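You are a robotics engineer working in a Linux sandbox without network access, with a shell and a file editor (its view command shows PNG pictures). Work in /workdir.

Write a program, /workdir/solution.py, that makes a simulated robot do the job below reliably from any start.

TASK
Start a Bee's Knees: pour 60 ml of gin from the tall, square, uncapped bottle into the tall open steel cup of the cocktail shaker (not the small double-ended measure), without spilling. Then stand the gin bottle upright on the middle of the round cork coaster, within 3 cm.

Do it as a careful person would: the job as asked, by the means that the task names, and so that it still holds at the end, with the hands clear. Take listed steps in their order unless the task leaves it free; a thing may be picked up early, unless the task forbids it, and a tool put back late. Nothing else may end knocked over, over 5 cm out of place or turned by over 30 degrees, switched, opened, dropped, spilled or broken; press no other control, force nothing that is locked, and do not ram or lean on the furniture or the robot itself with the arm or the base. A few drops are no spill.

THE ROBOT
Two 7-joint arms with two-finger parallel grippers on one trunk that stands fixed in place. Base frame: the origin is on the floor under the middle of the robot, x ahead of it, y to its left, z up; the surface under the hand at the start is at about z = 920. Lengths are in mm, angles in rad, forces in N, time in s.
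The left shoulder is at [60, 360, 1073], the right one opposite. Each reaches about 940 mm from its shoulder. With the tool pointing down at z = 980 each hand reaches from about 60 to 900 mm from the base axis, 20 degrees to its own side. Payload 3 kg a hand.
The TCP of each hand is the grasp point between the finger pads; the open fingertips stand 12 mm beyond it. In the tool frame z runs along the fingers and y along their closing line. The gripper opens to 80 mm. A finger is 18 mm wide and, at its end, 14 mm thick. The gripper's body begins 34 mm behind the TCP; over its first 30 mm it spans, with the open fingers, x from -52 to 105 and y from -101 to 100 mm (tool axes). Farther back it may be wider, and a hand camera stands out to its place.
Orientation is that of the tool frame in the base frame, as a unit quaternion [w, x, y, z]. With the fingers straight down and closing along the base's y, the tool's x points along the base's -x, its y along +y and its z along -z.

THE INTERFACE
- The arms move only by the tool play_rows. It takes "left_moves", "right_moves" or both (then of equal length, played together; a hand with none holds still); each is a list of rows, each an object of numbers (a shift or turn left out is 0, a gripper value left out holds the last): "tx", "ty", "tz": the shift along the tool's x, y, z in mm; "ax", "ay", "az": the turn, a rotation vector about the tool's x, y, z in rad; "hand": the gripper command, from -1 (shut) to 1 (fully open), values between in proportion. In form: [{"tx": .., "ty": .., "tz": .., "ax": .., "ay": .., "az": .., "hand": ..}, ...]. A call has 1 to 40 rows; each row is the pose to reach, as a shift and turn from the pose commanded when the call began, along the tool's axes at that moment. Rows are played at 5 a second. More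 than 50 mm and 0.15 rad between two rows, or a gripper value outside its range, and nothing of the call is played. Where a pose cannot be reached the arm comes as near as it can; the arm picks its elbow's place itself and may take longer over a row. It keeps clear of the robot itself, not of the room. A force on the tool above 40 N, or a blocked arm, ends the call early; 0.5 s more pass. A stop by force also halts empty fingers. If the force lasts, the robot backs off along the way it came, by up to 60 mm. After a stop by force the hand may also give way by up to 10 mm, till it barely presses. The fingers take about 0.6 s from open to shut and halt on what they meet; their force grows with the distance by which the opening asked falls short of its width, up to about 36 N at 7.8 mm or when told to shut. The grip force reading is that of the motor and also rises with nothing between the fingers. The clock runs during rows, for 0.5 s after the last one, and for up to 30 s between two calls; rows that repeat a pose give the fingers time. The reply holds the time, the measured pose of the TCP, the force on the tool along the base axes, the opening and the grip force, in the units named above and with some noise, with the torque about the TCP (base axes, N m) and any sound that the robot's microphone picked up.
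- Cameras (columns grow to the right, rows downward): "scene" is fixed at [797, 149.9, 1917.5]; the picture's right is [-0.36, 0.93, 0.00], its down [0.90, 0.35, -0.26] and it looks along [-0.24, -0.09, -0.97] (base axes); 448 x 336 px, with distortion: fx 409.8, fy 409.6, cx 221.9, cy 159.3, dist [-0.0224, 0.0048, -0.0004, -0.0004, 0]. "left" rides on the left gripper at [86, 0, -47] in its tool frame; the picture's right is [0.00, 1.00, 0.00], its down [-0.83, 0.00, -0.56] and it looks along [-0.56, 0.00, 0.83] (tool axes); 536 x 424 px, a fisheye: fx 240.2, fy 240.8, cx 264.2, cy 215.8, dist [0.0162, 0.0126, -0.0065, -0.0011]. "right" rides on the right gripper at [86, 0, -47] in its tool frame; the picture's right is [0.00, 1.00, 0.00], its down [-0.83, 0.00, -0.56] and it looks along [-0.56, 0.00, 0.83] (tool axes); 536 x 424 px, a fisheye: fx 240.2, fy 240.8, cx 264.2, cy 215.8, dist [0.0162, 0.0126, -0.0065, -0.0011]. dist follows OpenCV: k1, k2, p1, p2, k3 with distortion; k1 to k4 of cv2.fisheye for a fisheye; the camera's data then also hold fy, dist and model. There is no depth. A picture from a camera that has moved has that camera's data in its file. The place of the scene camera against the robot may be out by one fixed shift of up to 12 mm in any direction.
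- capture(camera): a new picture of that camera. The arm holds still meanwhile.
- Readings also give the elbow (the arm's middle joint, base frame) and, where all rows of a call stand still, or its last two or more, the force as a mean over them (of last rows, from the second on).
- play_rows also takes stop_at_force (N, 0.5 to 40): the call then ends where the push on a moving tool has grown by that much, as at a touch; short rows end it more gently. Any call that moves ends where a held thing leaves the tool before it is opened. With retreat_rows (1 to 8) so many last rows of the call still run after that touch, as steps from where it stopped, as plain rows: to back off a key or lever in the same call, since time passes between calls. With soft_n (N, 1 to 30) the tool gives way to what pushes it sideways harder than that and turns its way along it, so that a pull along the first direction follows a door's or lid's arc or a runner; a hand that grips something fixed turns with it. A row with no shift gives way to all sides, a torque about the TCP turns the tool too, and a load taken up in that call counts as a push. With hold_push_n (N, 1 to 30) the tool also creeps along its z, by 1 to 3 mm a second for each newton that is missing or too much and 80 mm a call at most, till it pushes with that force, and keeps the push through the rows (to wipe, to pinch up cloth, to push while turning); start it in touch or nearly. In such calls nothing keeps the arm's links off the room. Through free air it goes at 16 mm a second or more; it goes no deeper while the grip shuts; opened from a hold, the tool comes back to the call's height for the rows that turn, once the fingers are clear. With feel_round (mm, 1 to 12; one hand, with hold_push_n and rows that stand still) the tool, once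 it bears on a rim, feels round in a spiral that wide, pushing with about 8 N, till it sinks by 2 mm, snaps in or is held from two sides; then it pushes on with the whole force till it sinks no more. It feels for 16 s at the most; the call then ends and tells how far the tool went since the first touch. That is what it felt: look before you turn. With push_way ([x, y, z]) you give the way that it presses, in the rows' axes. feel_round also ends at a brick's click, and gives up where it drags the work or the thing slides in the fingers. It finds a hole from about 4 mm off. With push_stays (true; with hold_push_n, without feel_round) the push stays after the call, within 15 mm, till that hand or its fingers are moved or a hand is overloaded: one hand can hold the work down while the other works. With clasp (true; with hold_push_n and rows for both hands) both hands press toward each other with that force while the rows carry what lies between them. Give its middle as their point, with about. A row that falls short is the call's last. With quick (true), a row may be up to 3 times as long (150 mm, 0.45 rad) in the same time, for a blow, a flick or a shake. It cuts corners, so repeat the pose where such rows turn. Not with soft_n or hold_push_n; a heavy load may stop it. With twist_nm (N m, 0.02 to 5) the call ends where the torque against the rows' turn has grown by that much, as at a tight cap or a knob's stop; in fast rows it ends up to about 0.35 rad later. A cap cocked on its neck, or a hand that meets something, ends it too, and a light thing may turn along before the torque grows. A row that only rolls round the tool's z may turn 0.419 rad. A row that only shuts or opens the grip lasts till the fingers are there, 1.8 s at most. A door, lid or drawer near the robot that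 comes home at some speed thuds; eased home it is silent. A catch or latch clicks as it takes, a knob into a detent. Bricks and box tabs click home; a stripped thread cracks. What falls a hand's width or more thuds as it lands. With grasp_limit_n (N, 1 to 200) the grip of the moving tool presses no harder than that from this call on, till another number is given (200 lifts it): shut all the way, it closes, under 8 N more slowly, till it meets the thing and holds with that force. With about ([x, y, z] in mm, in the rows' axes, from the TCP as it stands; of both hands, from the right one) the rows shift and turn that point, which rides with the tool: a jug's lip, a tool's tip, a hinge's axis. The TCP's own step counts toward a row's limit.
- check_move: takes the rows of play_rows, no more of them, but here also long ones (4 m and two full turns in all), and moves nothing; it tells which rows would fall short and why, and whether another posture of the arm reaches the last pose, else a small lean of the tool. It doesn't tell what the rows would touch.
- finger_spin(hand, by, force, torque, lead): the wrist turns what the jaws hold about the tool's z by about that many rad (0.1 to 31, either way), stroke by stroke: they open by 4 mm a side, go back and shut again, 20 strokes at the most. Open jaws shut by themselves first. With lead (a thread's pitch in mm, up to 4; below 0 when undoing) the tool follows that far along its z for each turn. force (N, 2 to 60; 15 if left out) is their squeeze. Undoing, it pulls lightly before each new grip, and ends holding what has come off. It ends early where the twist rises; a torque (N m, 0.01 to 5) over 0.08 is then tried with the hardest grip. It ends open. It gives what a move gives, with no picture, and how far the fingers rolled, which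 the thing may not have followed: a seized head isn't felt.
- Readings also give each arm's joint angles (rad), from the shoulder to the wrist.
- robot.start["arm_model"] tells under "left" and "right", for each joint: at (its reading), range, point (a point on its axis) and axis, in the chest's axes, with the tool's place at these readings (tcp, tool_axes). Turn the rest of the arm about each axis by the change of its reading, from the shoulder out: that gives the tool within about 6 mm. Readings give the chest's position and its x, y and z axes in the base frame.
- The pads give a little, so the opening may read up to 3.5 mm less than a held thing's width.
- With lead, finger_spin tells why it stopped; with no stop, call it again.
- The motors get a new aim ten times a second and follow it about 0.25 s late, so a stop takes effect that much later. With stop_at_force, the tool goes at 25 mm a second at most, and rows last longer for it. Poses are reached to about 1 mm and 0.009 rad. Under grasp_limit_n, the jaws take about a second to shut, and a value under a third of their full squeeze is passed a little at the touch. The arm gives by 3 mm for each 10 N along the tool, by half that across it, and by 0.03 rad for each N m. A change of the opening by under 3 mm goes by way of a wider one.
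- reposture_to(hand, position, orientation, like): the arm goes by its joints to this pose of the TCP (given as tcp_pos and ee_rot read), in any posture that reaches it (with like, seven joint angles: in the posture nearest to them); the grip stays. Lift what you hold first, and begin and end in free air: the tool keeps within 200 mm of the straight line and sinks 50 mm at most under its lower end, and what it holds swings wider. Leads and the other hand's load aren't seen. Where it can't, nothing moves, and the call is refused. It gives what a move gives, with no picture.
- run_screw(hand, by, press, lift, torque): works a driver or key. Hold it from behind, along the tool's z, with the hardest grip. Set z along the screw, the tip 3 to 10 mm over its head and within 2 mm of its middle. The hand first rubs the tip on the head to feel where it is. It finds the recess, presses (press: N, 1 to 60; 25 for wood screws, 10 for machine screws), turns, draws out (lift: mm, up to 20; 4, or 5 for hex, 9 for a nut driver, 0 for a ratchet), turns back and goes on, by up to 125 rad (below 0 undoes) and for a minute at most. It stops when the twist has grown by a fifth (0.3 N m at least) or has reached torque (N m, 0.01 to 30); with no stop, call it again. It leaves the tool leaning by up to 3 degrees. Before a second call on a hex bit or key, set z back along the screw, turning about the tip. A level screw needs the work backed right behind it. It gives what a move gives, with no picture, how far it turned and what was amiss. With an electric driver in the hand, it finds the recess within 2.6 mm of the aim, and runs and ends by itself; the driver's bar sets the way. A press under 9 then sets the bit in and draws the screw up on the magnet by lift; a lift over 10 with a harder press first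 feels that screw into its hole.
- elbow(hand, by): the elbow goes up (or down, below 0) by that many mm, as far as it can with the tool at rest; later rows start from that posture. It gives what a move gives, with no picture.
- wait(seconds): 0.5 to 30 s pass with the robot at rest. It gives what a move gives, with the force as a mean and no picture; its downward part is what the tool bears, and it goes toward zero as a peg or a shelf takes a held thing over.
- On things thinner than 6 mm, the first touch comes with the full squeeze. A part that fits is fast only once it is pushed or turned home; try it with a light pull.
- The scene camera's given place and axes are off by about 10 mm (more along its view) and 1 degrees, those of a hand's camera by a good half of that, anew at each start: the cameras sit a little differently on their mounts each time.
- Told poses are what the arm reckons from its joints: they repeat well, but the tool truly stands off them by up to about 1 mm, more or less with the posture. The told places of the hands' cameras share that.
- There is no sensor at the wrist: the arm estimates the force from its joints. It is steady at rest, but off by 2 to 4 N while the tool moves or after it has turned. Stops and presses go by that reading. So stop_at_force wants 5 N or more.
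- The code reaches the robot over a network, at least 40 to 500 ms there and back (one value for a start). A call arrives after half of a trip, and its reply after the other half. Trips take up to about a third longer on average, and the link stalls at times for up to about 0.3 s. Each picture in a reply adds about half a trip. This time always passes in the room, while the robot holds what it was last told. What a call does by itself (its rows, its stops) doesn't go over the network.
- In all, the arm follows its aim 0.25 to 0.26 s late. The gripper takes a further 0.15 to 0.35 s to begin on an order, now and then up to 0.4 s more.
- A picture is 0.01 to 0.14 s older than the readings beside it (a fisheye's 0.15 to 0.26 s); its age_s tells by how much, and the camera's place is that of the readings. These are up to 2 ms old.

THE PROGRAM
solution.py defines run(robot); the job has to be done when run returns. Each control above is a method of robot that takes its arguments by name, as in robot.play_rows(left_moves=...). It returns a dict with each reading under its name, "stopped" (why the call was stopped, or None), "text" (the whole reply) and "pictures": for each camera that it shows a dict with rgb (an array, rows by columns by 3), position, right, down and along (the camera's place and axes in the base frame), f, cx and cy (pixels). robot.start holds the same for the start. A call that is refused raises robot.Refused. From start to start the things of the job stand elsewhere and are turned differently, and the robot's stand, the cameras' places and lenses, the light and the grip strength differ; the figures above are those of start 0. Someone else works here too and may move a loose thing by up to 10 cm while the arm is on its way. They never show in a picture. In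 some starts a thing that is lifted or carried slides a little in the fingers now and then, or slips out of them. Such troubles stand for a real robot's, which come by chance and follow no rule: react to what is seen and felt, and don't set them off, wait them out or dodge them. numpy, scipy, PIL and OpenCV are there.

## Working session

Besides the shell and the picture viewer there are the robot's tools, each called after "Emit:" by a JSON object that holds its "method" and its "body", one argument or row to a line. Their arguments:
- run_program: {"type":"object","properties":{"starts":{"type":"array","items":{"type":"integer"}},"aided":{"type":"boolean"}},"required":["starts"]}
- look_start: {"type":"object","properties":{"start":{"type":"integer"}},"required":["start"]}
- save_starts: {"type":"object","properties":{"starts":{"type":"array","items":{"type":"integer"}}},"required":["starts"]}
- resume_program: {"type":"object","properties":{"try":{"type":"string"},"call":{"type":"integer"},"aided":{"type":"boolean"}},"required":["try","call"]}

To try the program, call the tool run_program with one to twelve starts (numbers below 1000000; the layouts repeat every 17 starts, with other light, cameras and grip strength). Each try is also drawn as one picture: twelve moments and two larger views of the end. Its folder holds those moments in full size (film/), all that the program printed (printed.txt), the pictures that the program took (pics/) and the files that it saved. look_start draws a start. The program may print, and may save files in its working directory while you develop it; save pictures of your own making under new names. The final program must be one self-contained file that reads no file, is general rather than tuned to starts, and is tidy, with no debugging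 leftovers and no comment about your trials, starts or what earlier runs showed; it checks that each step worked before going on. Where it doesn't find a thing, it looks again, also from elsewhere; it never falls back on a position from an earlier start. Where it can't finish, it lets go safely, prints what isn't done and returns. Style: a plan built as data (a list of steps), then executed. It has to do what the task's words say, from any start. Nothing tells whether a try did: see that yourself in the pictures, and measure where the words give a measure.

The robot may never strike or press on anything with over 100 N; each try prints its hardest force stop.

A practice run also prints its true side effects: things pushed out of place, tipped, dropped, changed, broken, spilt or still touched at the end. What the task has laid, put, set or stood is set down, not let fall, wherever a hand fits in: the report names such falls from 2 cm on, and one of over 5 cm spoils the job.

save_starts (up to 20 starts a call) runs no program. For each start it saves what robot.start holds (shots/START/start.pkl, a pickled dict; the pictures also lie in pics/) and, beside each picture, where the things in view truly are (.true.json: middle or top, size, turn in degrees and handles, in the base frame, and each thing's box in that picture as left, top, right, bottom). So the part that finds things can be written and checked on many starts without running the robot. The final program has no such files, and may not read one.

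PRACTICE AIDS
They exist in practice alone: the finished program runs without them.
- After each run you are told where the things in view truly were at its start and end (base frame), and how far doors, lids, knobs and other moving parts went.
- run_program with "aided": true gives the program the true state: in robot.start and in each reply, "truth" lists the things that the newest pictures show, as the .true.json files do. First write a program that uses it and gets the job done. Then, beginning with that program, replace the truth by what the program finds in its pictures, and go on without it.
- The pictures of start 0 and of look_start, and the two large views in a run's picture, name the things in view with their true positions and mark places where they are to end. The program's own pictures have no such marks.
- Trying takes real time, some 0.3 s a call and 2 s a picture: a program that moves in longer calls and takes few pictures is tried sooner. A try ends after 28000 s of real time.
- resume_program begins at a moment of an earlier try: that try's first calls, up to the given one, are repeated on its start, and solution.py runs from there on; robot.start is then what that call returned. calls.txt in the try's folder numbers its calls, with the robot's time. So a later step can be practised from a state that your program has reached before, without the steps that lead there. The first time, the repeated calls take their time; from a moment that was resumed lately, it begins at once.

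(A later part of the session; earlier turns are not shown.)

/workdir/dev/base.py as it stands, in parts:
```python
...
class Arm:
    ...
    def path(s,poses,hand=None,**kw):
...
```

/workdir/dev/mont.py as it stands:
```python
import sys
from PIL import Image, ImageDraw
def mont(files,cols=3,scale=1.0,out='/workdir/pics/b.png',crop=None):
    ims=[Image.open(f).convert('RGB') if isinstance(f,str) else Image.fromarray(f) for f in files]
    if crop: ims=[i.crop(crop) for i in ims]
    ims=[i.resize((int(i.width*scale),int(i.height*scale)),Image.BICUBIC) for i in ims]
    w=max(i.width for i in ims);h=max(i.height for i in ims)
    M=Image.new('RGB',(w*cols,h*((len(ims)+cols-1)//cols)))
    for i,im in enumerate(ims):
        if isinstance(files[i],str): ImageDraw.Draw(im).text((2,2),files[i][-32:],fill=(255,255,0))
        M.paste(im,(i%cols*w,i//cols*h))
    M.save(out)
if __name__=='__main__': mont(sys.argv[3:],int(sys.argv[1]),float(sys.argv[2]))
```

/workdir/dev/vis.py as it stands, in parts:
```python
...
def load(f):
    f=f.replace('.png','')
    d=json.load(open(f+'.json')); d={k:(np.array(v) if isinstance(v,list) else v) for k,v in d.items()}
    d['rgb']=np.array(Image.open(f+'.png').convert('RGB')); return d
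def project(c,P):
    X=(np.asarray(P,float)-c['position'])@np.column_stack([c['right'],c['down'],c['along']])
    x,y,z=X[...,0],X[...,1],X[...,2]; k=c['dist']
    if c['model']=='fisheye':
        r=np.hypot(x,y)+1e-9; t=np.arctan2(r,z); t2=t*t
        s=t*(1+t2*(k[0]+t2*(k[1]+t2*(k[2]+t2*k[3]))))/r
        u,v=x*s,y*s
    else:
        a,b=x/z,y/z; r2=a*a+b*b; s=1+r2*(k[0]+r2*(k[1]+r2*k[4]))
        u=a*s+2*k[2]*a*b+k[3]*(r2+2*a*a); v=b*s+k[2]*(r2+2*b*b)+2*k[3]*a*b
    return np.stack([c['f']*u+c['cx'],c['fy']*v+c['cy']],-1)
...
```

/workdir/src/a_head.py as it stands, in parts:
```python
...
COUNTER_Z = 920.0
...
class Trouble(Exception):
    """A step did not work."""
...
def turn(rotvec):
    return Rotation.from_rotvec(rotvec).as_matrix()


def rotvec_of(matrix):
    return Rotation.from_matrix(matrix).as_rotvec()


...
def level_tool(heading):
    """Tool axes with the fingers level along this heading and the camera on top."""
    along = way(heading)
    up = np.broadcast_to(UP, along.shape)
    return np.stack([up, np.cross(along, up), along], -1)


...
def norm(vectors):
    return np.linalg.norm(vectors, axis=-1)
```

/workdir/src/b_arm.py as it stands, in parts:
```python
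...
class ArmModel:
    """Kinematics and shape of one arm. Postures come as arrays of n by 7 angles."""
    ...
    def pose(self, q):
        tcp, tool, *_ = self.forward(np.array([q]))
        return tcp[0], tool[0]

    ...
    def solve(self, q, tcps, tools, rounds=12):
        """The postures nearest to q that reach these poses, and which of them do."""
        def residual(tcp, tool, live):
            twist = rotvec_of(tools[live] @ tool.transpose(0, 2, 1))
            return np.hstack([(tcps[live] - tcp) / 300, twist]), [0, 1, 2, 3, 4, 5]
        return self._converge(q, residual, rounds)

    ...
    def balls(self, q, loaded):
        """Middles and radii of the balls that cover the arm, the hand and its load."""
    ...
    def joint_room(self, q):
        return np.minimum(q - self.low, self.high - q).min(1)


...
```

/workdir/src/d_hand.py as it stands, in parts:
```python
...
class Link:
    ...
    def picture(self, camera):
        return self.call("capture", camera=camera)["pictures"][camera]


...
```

View /workdir/pics/b.png

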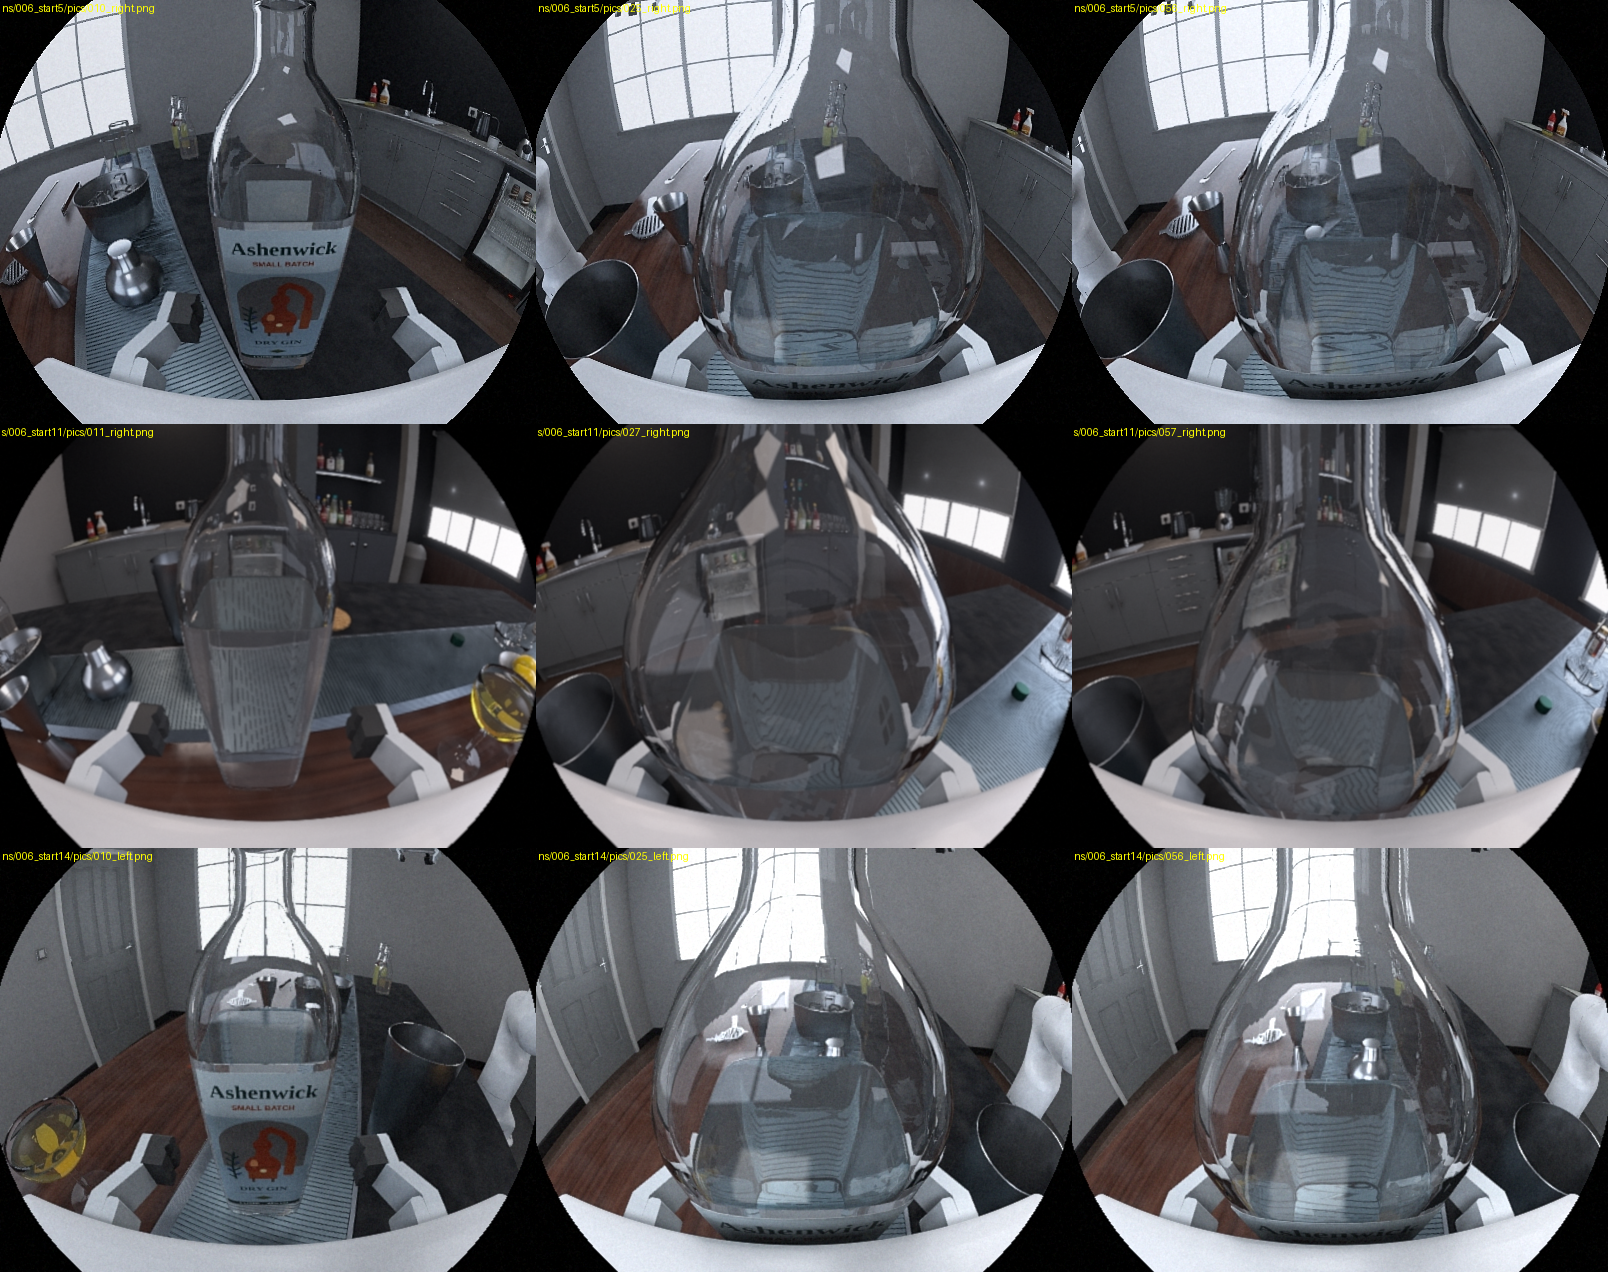

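```bash
cd /workdir/src; cat > c1_view.py <<'E'
# ---------------------------------------------------------------- pictures

CAMERA_IN_TOOL = np.array([86.0, 0.0, -47.0])
CAMERA_AXES_IN_TOOL = np.array([[0, -0.827, -0.562], [1, 0, 0], [0, -0.562, 0.827]])
WORK_AREA = ((130.0, 1130.0), (-650.0, 650.0))


def blur(image, sigma):
    return cv2.GaussianBlur(image, (0, 0), sigma)


def lookup(image, pixels):
    """The image's values at these pixels (an array of any shape by 2), zero outside it."""
    flat = pixels.reshape(-1, 2).astype(np.float32)
    padded = np.zeros((-(-len(flat) // 1024) * 1024, 2), np.float32)
    padded[:len(flat)] = flat
    values = cv2.remap(image, padded.reshape(-1, 1024, 2), None, cv2.INTER_LINEAR)
    return values.reshape(len(padded), -1)[:len(flat)].reshape(pixels.shape[:-1] + image.shape[2:])


def counter_grid(step, height=0.0, area=WORK_AREA):
    x, y = np.meshgrid(np.arange(*area[0], step), np.arange(*area[1], step), indexing="ij")
    return np.stack([x, y, np.full_like(x, COUNTER_Z + height)], -1)


class View:
    """A picture with its camera. A mount is the camera's true turn and shift off the told."""

    def __init__(self, camera, picture, mount=np.zeros(6)):
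        self.camera, self.picture = camera, picture
        self.fisheye = picture["model"] == "fisheye"
        self.told_axes = np.column_stack([picture[key] for key in ("right", "down", "along")])
        self.rgb = np.asarray(picture["rgb"], np.float32)
        self.remount(mount)

    def remount(self, mount):
        self.mount = mount
        self.axes = self.told_axes @ turn(mount[:3])
        self.position = self.picture["position"] + self.told_axes @ mount[3:]
        self._open = self._edges = None

    def project(self, points):
        lens, k = self.picture, self.picture["dist"]
        x, y, z = np.moveaxis((points - self.position) @ self.axes, -1, 0)
        if self.fisheye:
            radius = np.hypot(x, y) + 1e-9
            angle = np.minimum(np.arctan2(radius, z), 1.5)
            scale = angle * np.polyval([*k[::-1], 1], angle ** 2) / radius
            u, v = x * scale, y * scale
        else:
            a, b = x / np.maximum(z, 1), y / np.maximum(z, 1)
            r2 = a * a + b * b
            scale = np.polyval([k[4], k[1], k[0], 1], np.minimum(r2, 1))
            u = a * scale + 2 * k[2] * a * b + k[3] * (r2 + 2 * a * a)
            v = b * scale + 2 * k[3] * a * b + k[2] * (r2 + 2 * b * b)
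        return np.stack([lens["f"] * u + lens["cx"], lens["fy"] * v + lens["cy"]], -1)

    def rays(self, pixels):
        """Unit rays through these pixels, in the camera's axes."""
        lens, k = self.picture, self.picture["dist"]
        flat = (pixels - [lens["cx"], lens["cy"]]) / [lens["f"], lens["fy"]]
        bent = norm(flat)[..., None] + 1e-9
        terms = [*k[::-1], 1] if self.fisheye else [k[4], k[1], k[0], 1]
        radius = bent
        for _ in range(6):
            radius = bent / np.polyval(terms, np.minimum(radius, 1.4) ** 2)
        angle = radius if self.fisheye else np.arctan(radius)
        return np.concatenate([flat / bent * np.sin(angle), np.cos(angle)], -1)

    @property
    def open(self):
        """1 where the picture shows the room, 0 at its border and on the own gripper."""
        if self._open is None:
            mask = np.zeros(self.rgb.shape[:2], bool)
            mask[3:-3, 3:-3] = True
            if self.fisheye:
                rays = self.rays(np.indices(mask.shape)[::-1].transpose(1, 2, 0))
                mask &= rays[..., 2] > np.cos(1.08)
                rays = rays @ (CAMERA_AXES_IN_TOOL @ turn(self.mount[:3])).T
                eye = CAMERA_IN_TOOL + CAMERA_AXES_IN_TOOL @ self.mount[3:]
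                rays /= np.maximum(-rays[..., :1], 1e-3)
                mask &= (eye + (eye[0] - 25) * rays)[..., 2] > -31
                for x in (-10, 12):
                    _, y, z = np.moveaxis(eye + (eye[0] - x) * rays, -1, 0)
                    mask &= (z > 16) | (np.abs(y) < 35) | (np.abs(y) > np.minimum(78, 68 - z))
            self._open = mask.astype(np.float32)
        return self._open

    def sees(self, points):
        return lookup(self.open, self.project(points))


def counter_matches(views):
    """Spots of the counter's pattern that two views share, as (view, view, ray, ray)."""
    step, half, search = 2.5, 14, 11
    grid = counter_grid(step)
    plans = []
    for view in views:
        pixels = view.project(grid)
        plan = np.log(lookup(blur(view.rgb.mean(2), 0.6), pixels) + 10)
        plan = blur(plan, 1.2) - blur(plan, 6)
        offset = view.position - grid
        usable = lookup(view.open, pixels) * (offset[..., 2] > 0.55 * norm(offset))
        plans.append((plan / np.sqrt(blur(plan ** 2, 6) + 1e-3),
                      ndimage.minimum_filter(usable, 2 * half + 9) > 0.5))
    reach = half + search
    spots = list(itertools.product(*(range(reach, size - reach, 18) for size in grid.shape[:2])))
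    matches = []
    for (a, (plan_a, usable_a)), (b, (plan_b, usable_b)) in itertools.combinations(
            enumerate(plans), 2):
        pairs = []
        for i, j in spots:
            if not (usable_a[i, j] and usable_b[i, j]):
                continue
            fit = cv2.matchTemplate(plan_b[i - reach:i + reach + 1, j - reach:j + reach + 1],
                                    plan_a[i - half:i + half + 1, j - half:j + half + 1],
                                    cv2.TM_CCOEFF_NORMED)
            peak = lone_peak(fit)
            if peak is not None:
                pairs.append((grid[i, j], grid[i, j] + np.r_[step * (peak - search), 0]))
        if pairs:
            rays = [view.rays(view.project(points))
                    for view, points in zip((views[a], views[b]), np.swapaxes(pairs, 0, 1))]
            matches += [(a, b, *pair) for pair in zip(*rays)]
    return matches


def lone_peak(fit):
    """The place of a correlation's peak, to a fraction of a cell, if it is high and alone."""
    i, j = np.unravel_index(fit.argmax(), fit.shape)
    if fit[i, j] < 0.6 or not (0 < i < fit.shape[0] - 1 and 0 < j < fit.shape[1] - 1):
        return None
    rest = fit.copy()
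    rest[max(i - 3, 0):i + 4, max(j - 3, 0):j + 4] = -1
    if rest.max() > fit[i, j] - 0.15:
        return None
    near = fit[i - 1:i + 2, j - 1:j + 2].astype(float)
    mixed = (near[2, 2] + near[0, 0] - near[0, 2] - near[2, 0]) / 4
    curve = [[np.diff(near[:, 1], 2)[0], mixed], [mixed, np.diff(near[1], 2)[0]]]
    slope = [(near[2, 1] - near[0, 1]) / 2, (near[1, 2] - near[1, 0]) / 2]
    return np.array([i, j]) - np.clip(np.linalg.pinv(curve) @ slope, -1, 1)


def calibrate(views):
    """The cameras' mounts that make all views agree on the counter's pattern."""
    cameras = sorted({view.camera for view in views})
    matches = counter_matches(views)
    if len(matches) < 40:
        raise Trouble("the cameras could not be calibrated on the counter")
    first, second, first_rays, second_rays = map(np.array, zip(*matches))
    camera_of = np.array([cameras.index(view.camera) for view in views])
    told_axes = np.array([view.told_axes for view in views])
    told_places = np.array([view.picture["position"] for view in views])
    spread = np.tile([0.01, 0.01, 0.01, 5, 5, 5], len(cameras))

    def misfit(scaled):
        mounts = (scaled * spread).reshape(-1, 6)[camera_of]
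        axes = told_axes @ turn(mounts[:, :3])
        places = told_places + np.einsum("nij,nj->ni", told_axes, mounts[:, 3:])
        spots = []
        for index, rays in ((first, first_rays), (second, second_rays)):
            rays = np.einsum("nij,nj->ni", axes[index], rays)
            spots.append(places[index] + rays * (COUNTER_Z - places[index, 2:]) / rays[:, 2:])
        return np.r_[(spots[0] - spots[1])[:, :2].ravel(), 0.3 * scaled]

    scaled = np.zeros(len(spread))
    for tolerance in (8.0, 3.0, 1.0):
        scaled = optimize.least_squares(misfit, scaled, loss="cauchy", f_scale=tolerance).x
    calibrate.res = misfit(scaled), first, second  # DEV
    return dict(zip(cameras, (scaled * spread).reshape(-1, 6)))


E
cd ../dev; cat > env.py <<'E'
import glob,pickle,time,sys,os
import vis
from mont import mont
from PIL import Image
for f in sorted(glob.glob('/workdir/src/*.py')): exec(compile(open(f).read(),f,'exec'))
np.set_printoptions(linewidth=200,suppress=True,precision=2)
def loadv(f,mounts=None):
    cam=f.split('_')[-1][:-4]; v=View(cam,vis.load(f),*([mounts[cam]] if mounts else [])); v.file=f; return v
def survey(run,cal=True):
    views=[loadv(f) for f in sorted(glob.glob(run+'/pics/*.png'))][:12]
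    views=[v for v in views if not v.file.endswith('000_scene.png')]
    if cal:
        f='/workdir/dev/cache_'+os.path.basename(run)+'.pkl'
        if not os.path.exists(f): pickle.dump(calibrate(views),open(f,'wb'))
        m=pickle.load(open(f,'rb'))
        for v in views: v.remount(m[v.camera])
    return views
def startof(run): return int(run.rstrip('/').split('start')[-1])
def u8(a): return np.clip(a,0,255).astype(np.uint8)
E
cat > t5.py <<'E'
from env import *
ims=[]
for run in sorted(glob.glob('../runs/005_*')):
    views=survey(run,False); t=time.time(); m=calibrate(views); r,a,b=calibrate.res
    print(run,len(a),np.bincount(np.r_[a,b]),'med',np.median(np.abs(r)).round(2),f'{time.time()-t:.1f}s',*[(c[0],(m[c]*[57.3,57.3,57.3,1,1,1]).round(1).tolist()) for c in ('left','right')])
    for v in views[2:4]:
        v.remount(m[v.camera])
        Rt=v.told_axes@CAMERA_AXES_IN_TOOL.T; p=v.picture['position']-Rt@CAMERA_IN_TOOL
        Y,Z=np.meshgrid(np.arange(-90,90,.45),np.arange(30,-50,-.45))
        px=v.project(p+np.stack([0*Y+9,Y,Z],-1)@Rt.T)
        im=lookup(v.rgb,px); im[...,0]+=40*(1-lookup(v.open,px))
        for y in (-40,40): im[:,int((y+90)/.45)]=(0,255,0)
        im[int(18/.45)]=(0,255,0)
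        ims.append(u8(im))
mont(ims,4)
E
python3 t5.py
```

```text
../runs/005_start17 1871 [377 499 338 331 335 396 462 294 194 104 412] med 1.03 3.2s ('l', [-0.1, -0.3, 0.6, 1.7, 1.9, -2.2]) ('r', [0.0, 0.3, -0.0, 3.0, 2.6, 18.1])
../runs/005_start18 2252 [538 351 626 539 483 393 187 217 331 245 594] med 0.72 3.1s ('l', [0.2, 0.5, 0.3, 0.3, 6.0, 3.3]) ('r', [0.1, -0.1, 0.0, 2.7, -0.1, 1.1])
../runs/005_start19 1949 [513 305 359 309 298 455 403 397 130 128 601] med 0.94 3.3s ('l', [-0.2, 0.1, -0.0, -3.7, 1.6, -9.7]) ('r', [-0.1, -0.2, 0.0, 1.6, 0.6, 4.0])
../runs/005_start20 2857 [744 632 710 675 559 562 357 178 359 219 719] med 0.74 3.4s ('l', [-0.5, -0.0, -0.4, -3.8, 0.8, 3.1]) ('r', [0.4, 0.7, -1.0, 1.5, -1.9, 11.5])
../runs/005_start21 2621 [647 479 553 681 529 567 362 237 328 205 654] med 0.76 3.5s ('l', [-0.3, -0.1, 0.0, 10.8, 1.9, 13.9]) ('r', [-0.1, 0.5, -0.3, -1.0, -2.1, 2.7])
../runs/005_start23 2192 [379 474 348 446 424 436 484 411 199 141 642] med 0.72 3.3s ('l', [-0.7, 0.5, -0.5, -0.0, 4.2, -3.5]) ('r', [-0.2, -0.2, -0.6, -4.2, 6.2, -0.2])
../runs/005_start25 2121 [572 386 429 285 467 490 369 286 213 173 572] med 1.14 3.3s ('l', [-0.4, 0.3, 0.3, 2.9, -3.2, 4.3]) ('r', [-0.2, 0.5, -0.3, 7.2, -0.9, -11.3])
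../runs/005_start27 1794 [435 345 283 315 300 348 395 374  75 127 591] med 0.96 3.4s ('l', [0.3, 0.1, -0.2, 1.6, -2.6, 8.6]) ('r', [-0.6, 0.1, -0.4, 0.9, -5.5, 7.1])
```

View /workdir/pics/b.png

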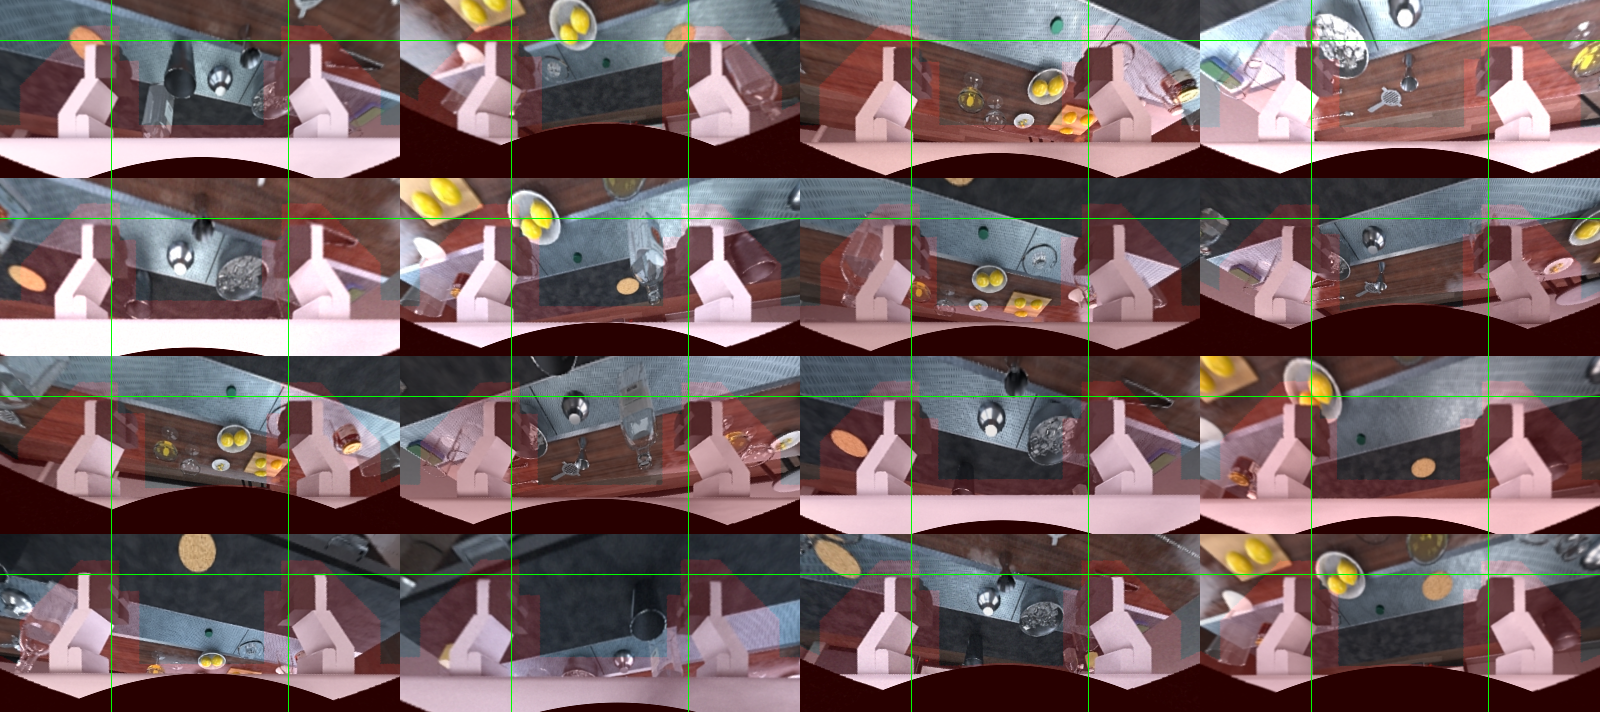

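```bash
cd /workdir/src; python3 - <<'E'
s=open('c1_view.py').read()
s=s.replace('''        return lookup(self.open, self.project(points))
''','''        return lookup(self.open, self.project(points))

    def edges(self, sigma):
        """The picture's edge field, spread over sigma pixels."""
        if sigma not in self._edges:
            field = edge_field(blur(self.tones, 0.6)) * self.open[..., None]
            self._edges[sigma] = blur(field, sigma) * max(1, sigma / 1.2) ** 0.7
        return self._edges[sigma]

    def support(self, points, tangents, sigma):
        """How well the picture shows an edge along each tangent, from -1 to 1."""
        pixels = self.project(points)
        du, dv = np.moveaxis(self.project(points + tangents) - pixels, -1, 0)
        field = lookup(self.edges(sigma), pixels)
        return ((field[..., 0] * (dv * dv - du * du) - field[..., 1] * 2 * du * dv)
                / (du * du + dv * dv + 1e-9))
''')
s=s.replace("self._open = self._edges = None","self._open, self._edges = None, {}")
s=s.replace('''        self.remount(mount)

''','''        self.tones = np.sqrt(self.rgb + 4)
        self.remount(mount)

''',1)
s=s.replace('''class View:''','''def edge_field(tones):
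    """For each pixel, the doubled angle of the gradient as a vector, near 1 long at an edge."""
    du = cv2.Scharr(tones, cv2.CV_32F, 1, 0, scale=1 / 32)
    dv = cv2.Scharr(tones, cv2.CV_32F, 0, 1, scale=1 / 32)
    uu, vv, uv = (cv2.transform(a * b, np.full((1, 3), 1 / 3))
                  for a, b in ((du, du), (dv, dv), (du, dv)))
    energy = uu + vv
    return np.dstack([uu - vv, 2 * uv]) / (energy + 0.7 * blur(energy, 3) + 0.006)[..., None]


class View:''')
open('c1_view.py','w').write(s)
E
cd ../dev; cat > t6.py <<'E'
from env import *
def fused(views,h,step=2.):
    grid=counter_grid(step,h); tot=0; W=0
    coarse=grid[::1,::1]
    for v in views:
        px=v.project(grid); off=v.position-grid; d=norm(off)
        w=cv2.erode(lookup(v.open,px),np.ones((5,5)))*np.clip((off[...,2]/d-0.3)/.4,0,1)*np.minimum(1,2.*v.picture['f']/d)
        tot=tot+edge_field(blur(lookup(v.tones,px),.6))*w[...,None]; W=W+w
    return tot/(W[...,None]+1)
ims=[]
for run in ['../runs/005_start23','../runs/005_start19','../runs/005_start18']:
    views=survey(run)
    for h in (117,150,190,300):
        t=time.time(); F=fused(views,h); ims.append(u8(norm(blur(F,.8))*700)[40:460,120:540]); 
print(time.time()-t)
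mont([np.dstack([i]*3) for i in ims],4)
E
python3 t6.py
```

```text
0.3166799545288086
```

View /workdir/pics/b.png

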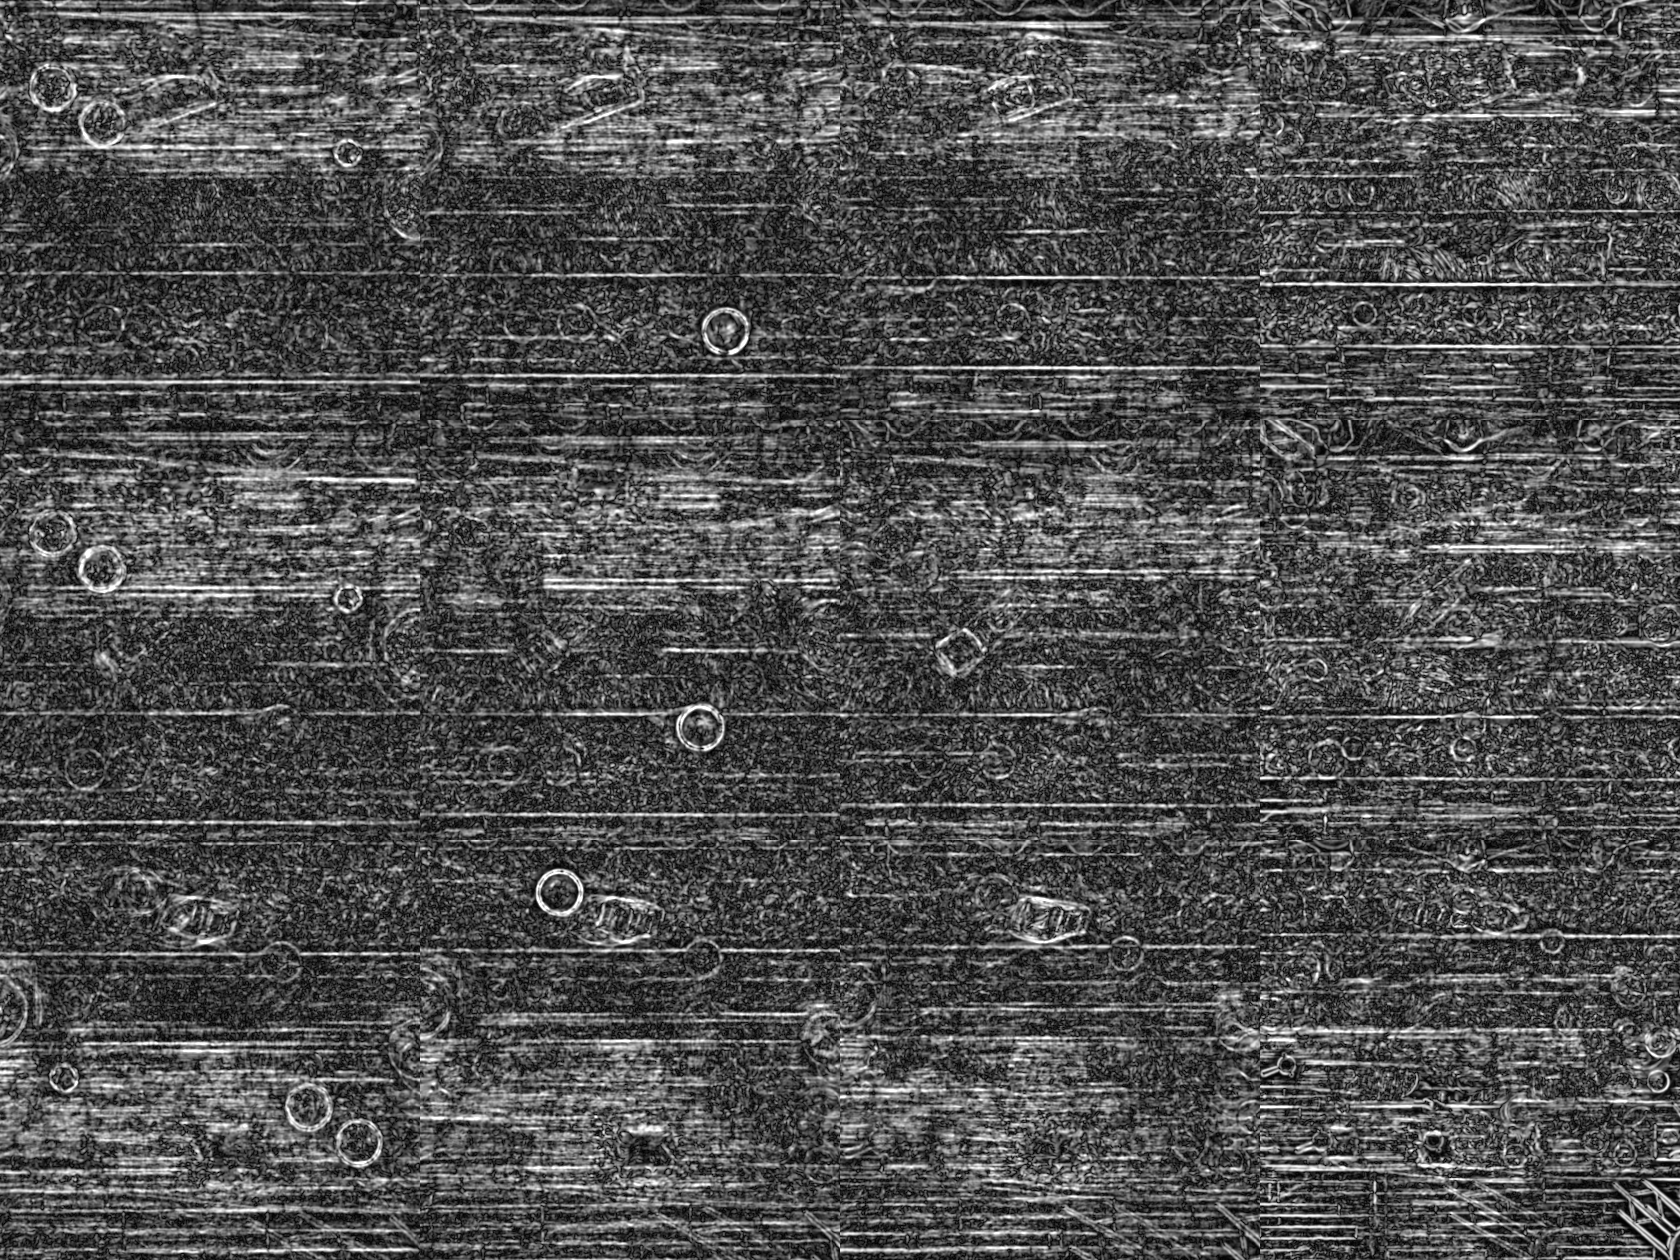

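```bash
cd /workdir/dev; cat > t3.py <<'E'
from env import *
d=pickle.load(open('../shots/0/start.pkl','rb'))
A=ArmModel(d['arm_model']['left'],np.array(d['chest position'])); q=np.array([d['left_joint angles']])
def look(side,v):
    p,h,dip=v; return np.array(p)*[1,side,1.],level_tool(np.radians(h)*side)@turn([0,-np.radians(dip),0])
for v in [((400,220,1400),195,65),((560,260,1370),95,80),((770,200,1370),0,55),((350,560,1470),-55,15)]:
    p,R=look(1,v); p0,R0=A.pose(q[0]); a=rotvec_of(R0.T@R); room=9
    for u in np.linspace(0,1,31):
        q,ok=A.solve(q,(p0+(p-p0)*u)[None],(R0@turn(a*u))[None]); room=min(room,A.joint_room(q)[0])
    print(v,q,ok,room,R[:,2],A.balls(q,False)[0][0,[3,4,10,11]].round().tolist())
E
python3 t3.py
```

```text
((400, 220, 1400), 195, 65) [[ 0.04 -0.16  0.16  1.34  0.29  2.33  0.62]] [ True] 0.7947985635330808 [-0.41 -0.11 -0.91] [[79.0, 292.0, 1396.0], [102.0, 399.0, 1400.0], [385.0, 202.0, 1638.0], [407.0, 271.0, 1619.0]]
((560, 260, 1370), 95, 80) [[ 0.08  0.03  0.2   1.25 -0.18  1.93 -1.26]] [ True] 0.6789597512865131 [-0.02  0.17 -0.98] [[132.0, 284.0, 1387.0], [163.0, 389.0, 1387.0], [460.0, 166.0, 1565.0], [476.0, 238.0, 1578.0]]
((770, 200, 1370), 0, 55) [[ 0.03  0.31  0.31  1.11 -0.28  1.15 -2.81]] [ True] 0.6384733851273474 [ 0.57  0.   -0.82] [[214.0, 279.0, 1355.0], [249.0, 383.0, 1345.0], [562.0, 153.0, 1477.0], [582.0, 224.0, 1491.0]]
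((350, 560, 1470), -55, 15) [[ 1.15 -1.62 -0.6   1.94 -0.34  1.37 -3.62]] [False] 0.029999999999999805 [ 0.55 -0.79 -0.26] [[-70.0, 653.0, 1155.0], [15.0, 688.0, 1094.0], [138.0, 669.0, 1484.0], [187.0, 714.0, 1450.0]]
```

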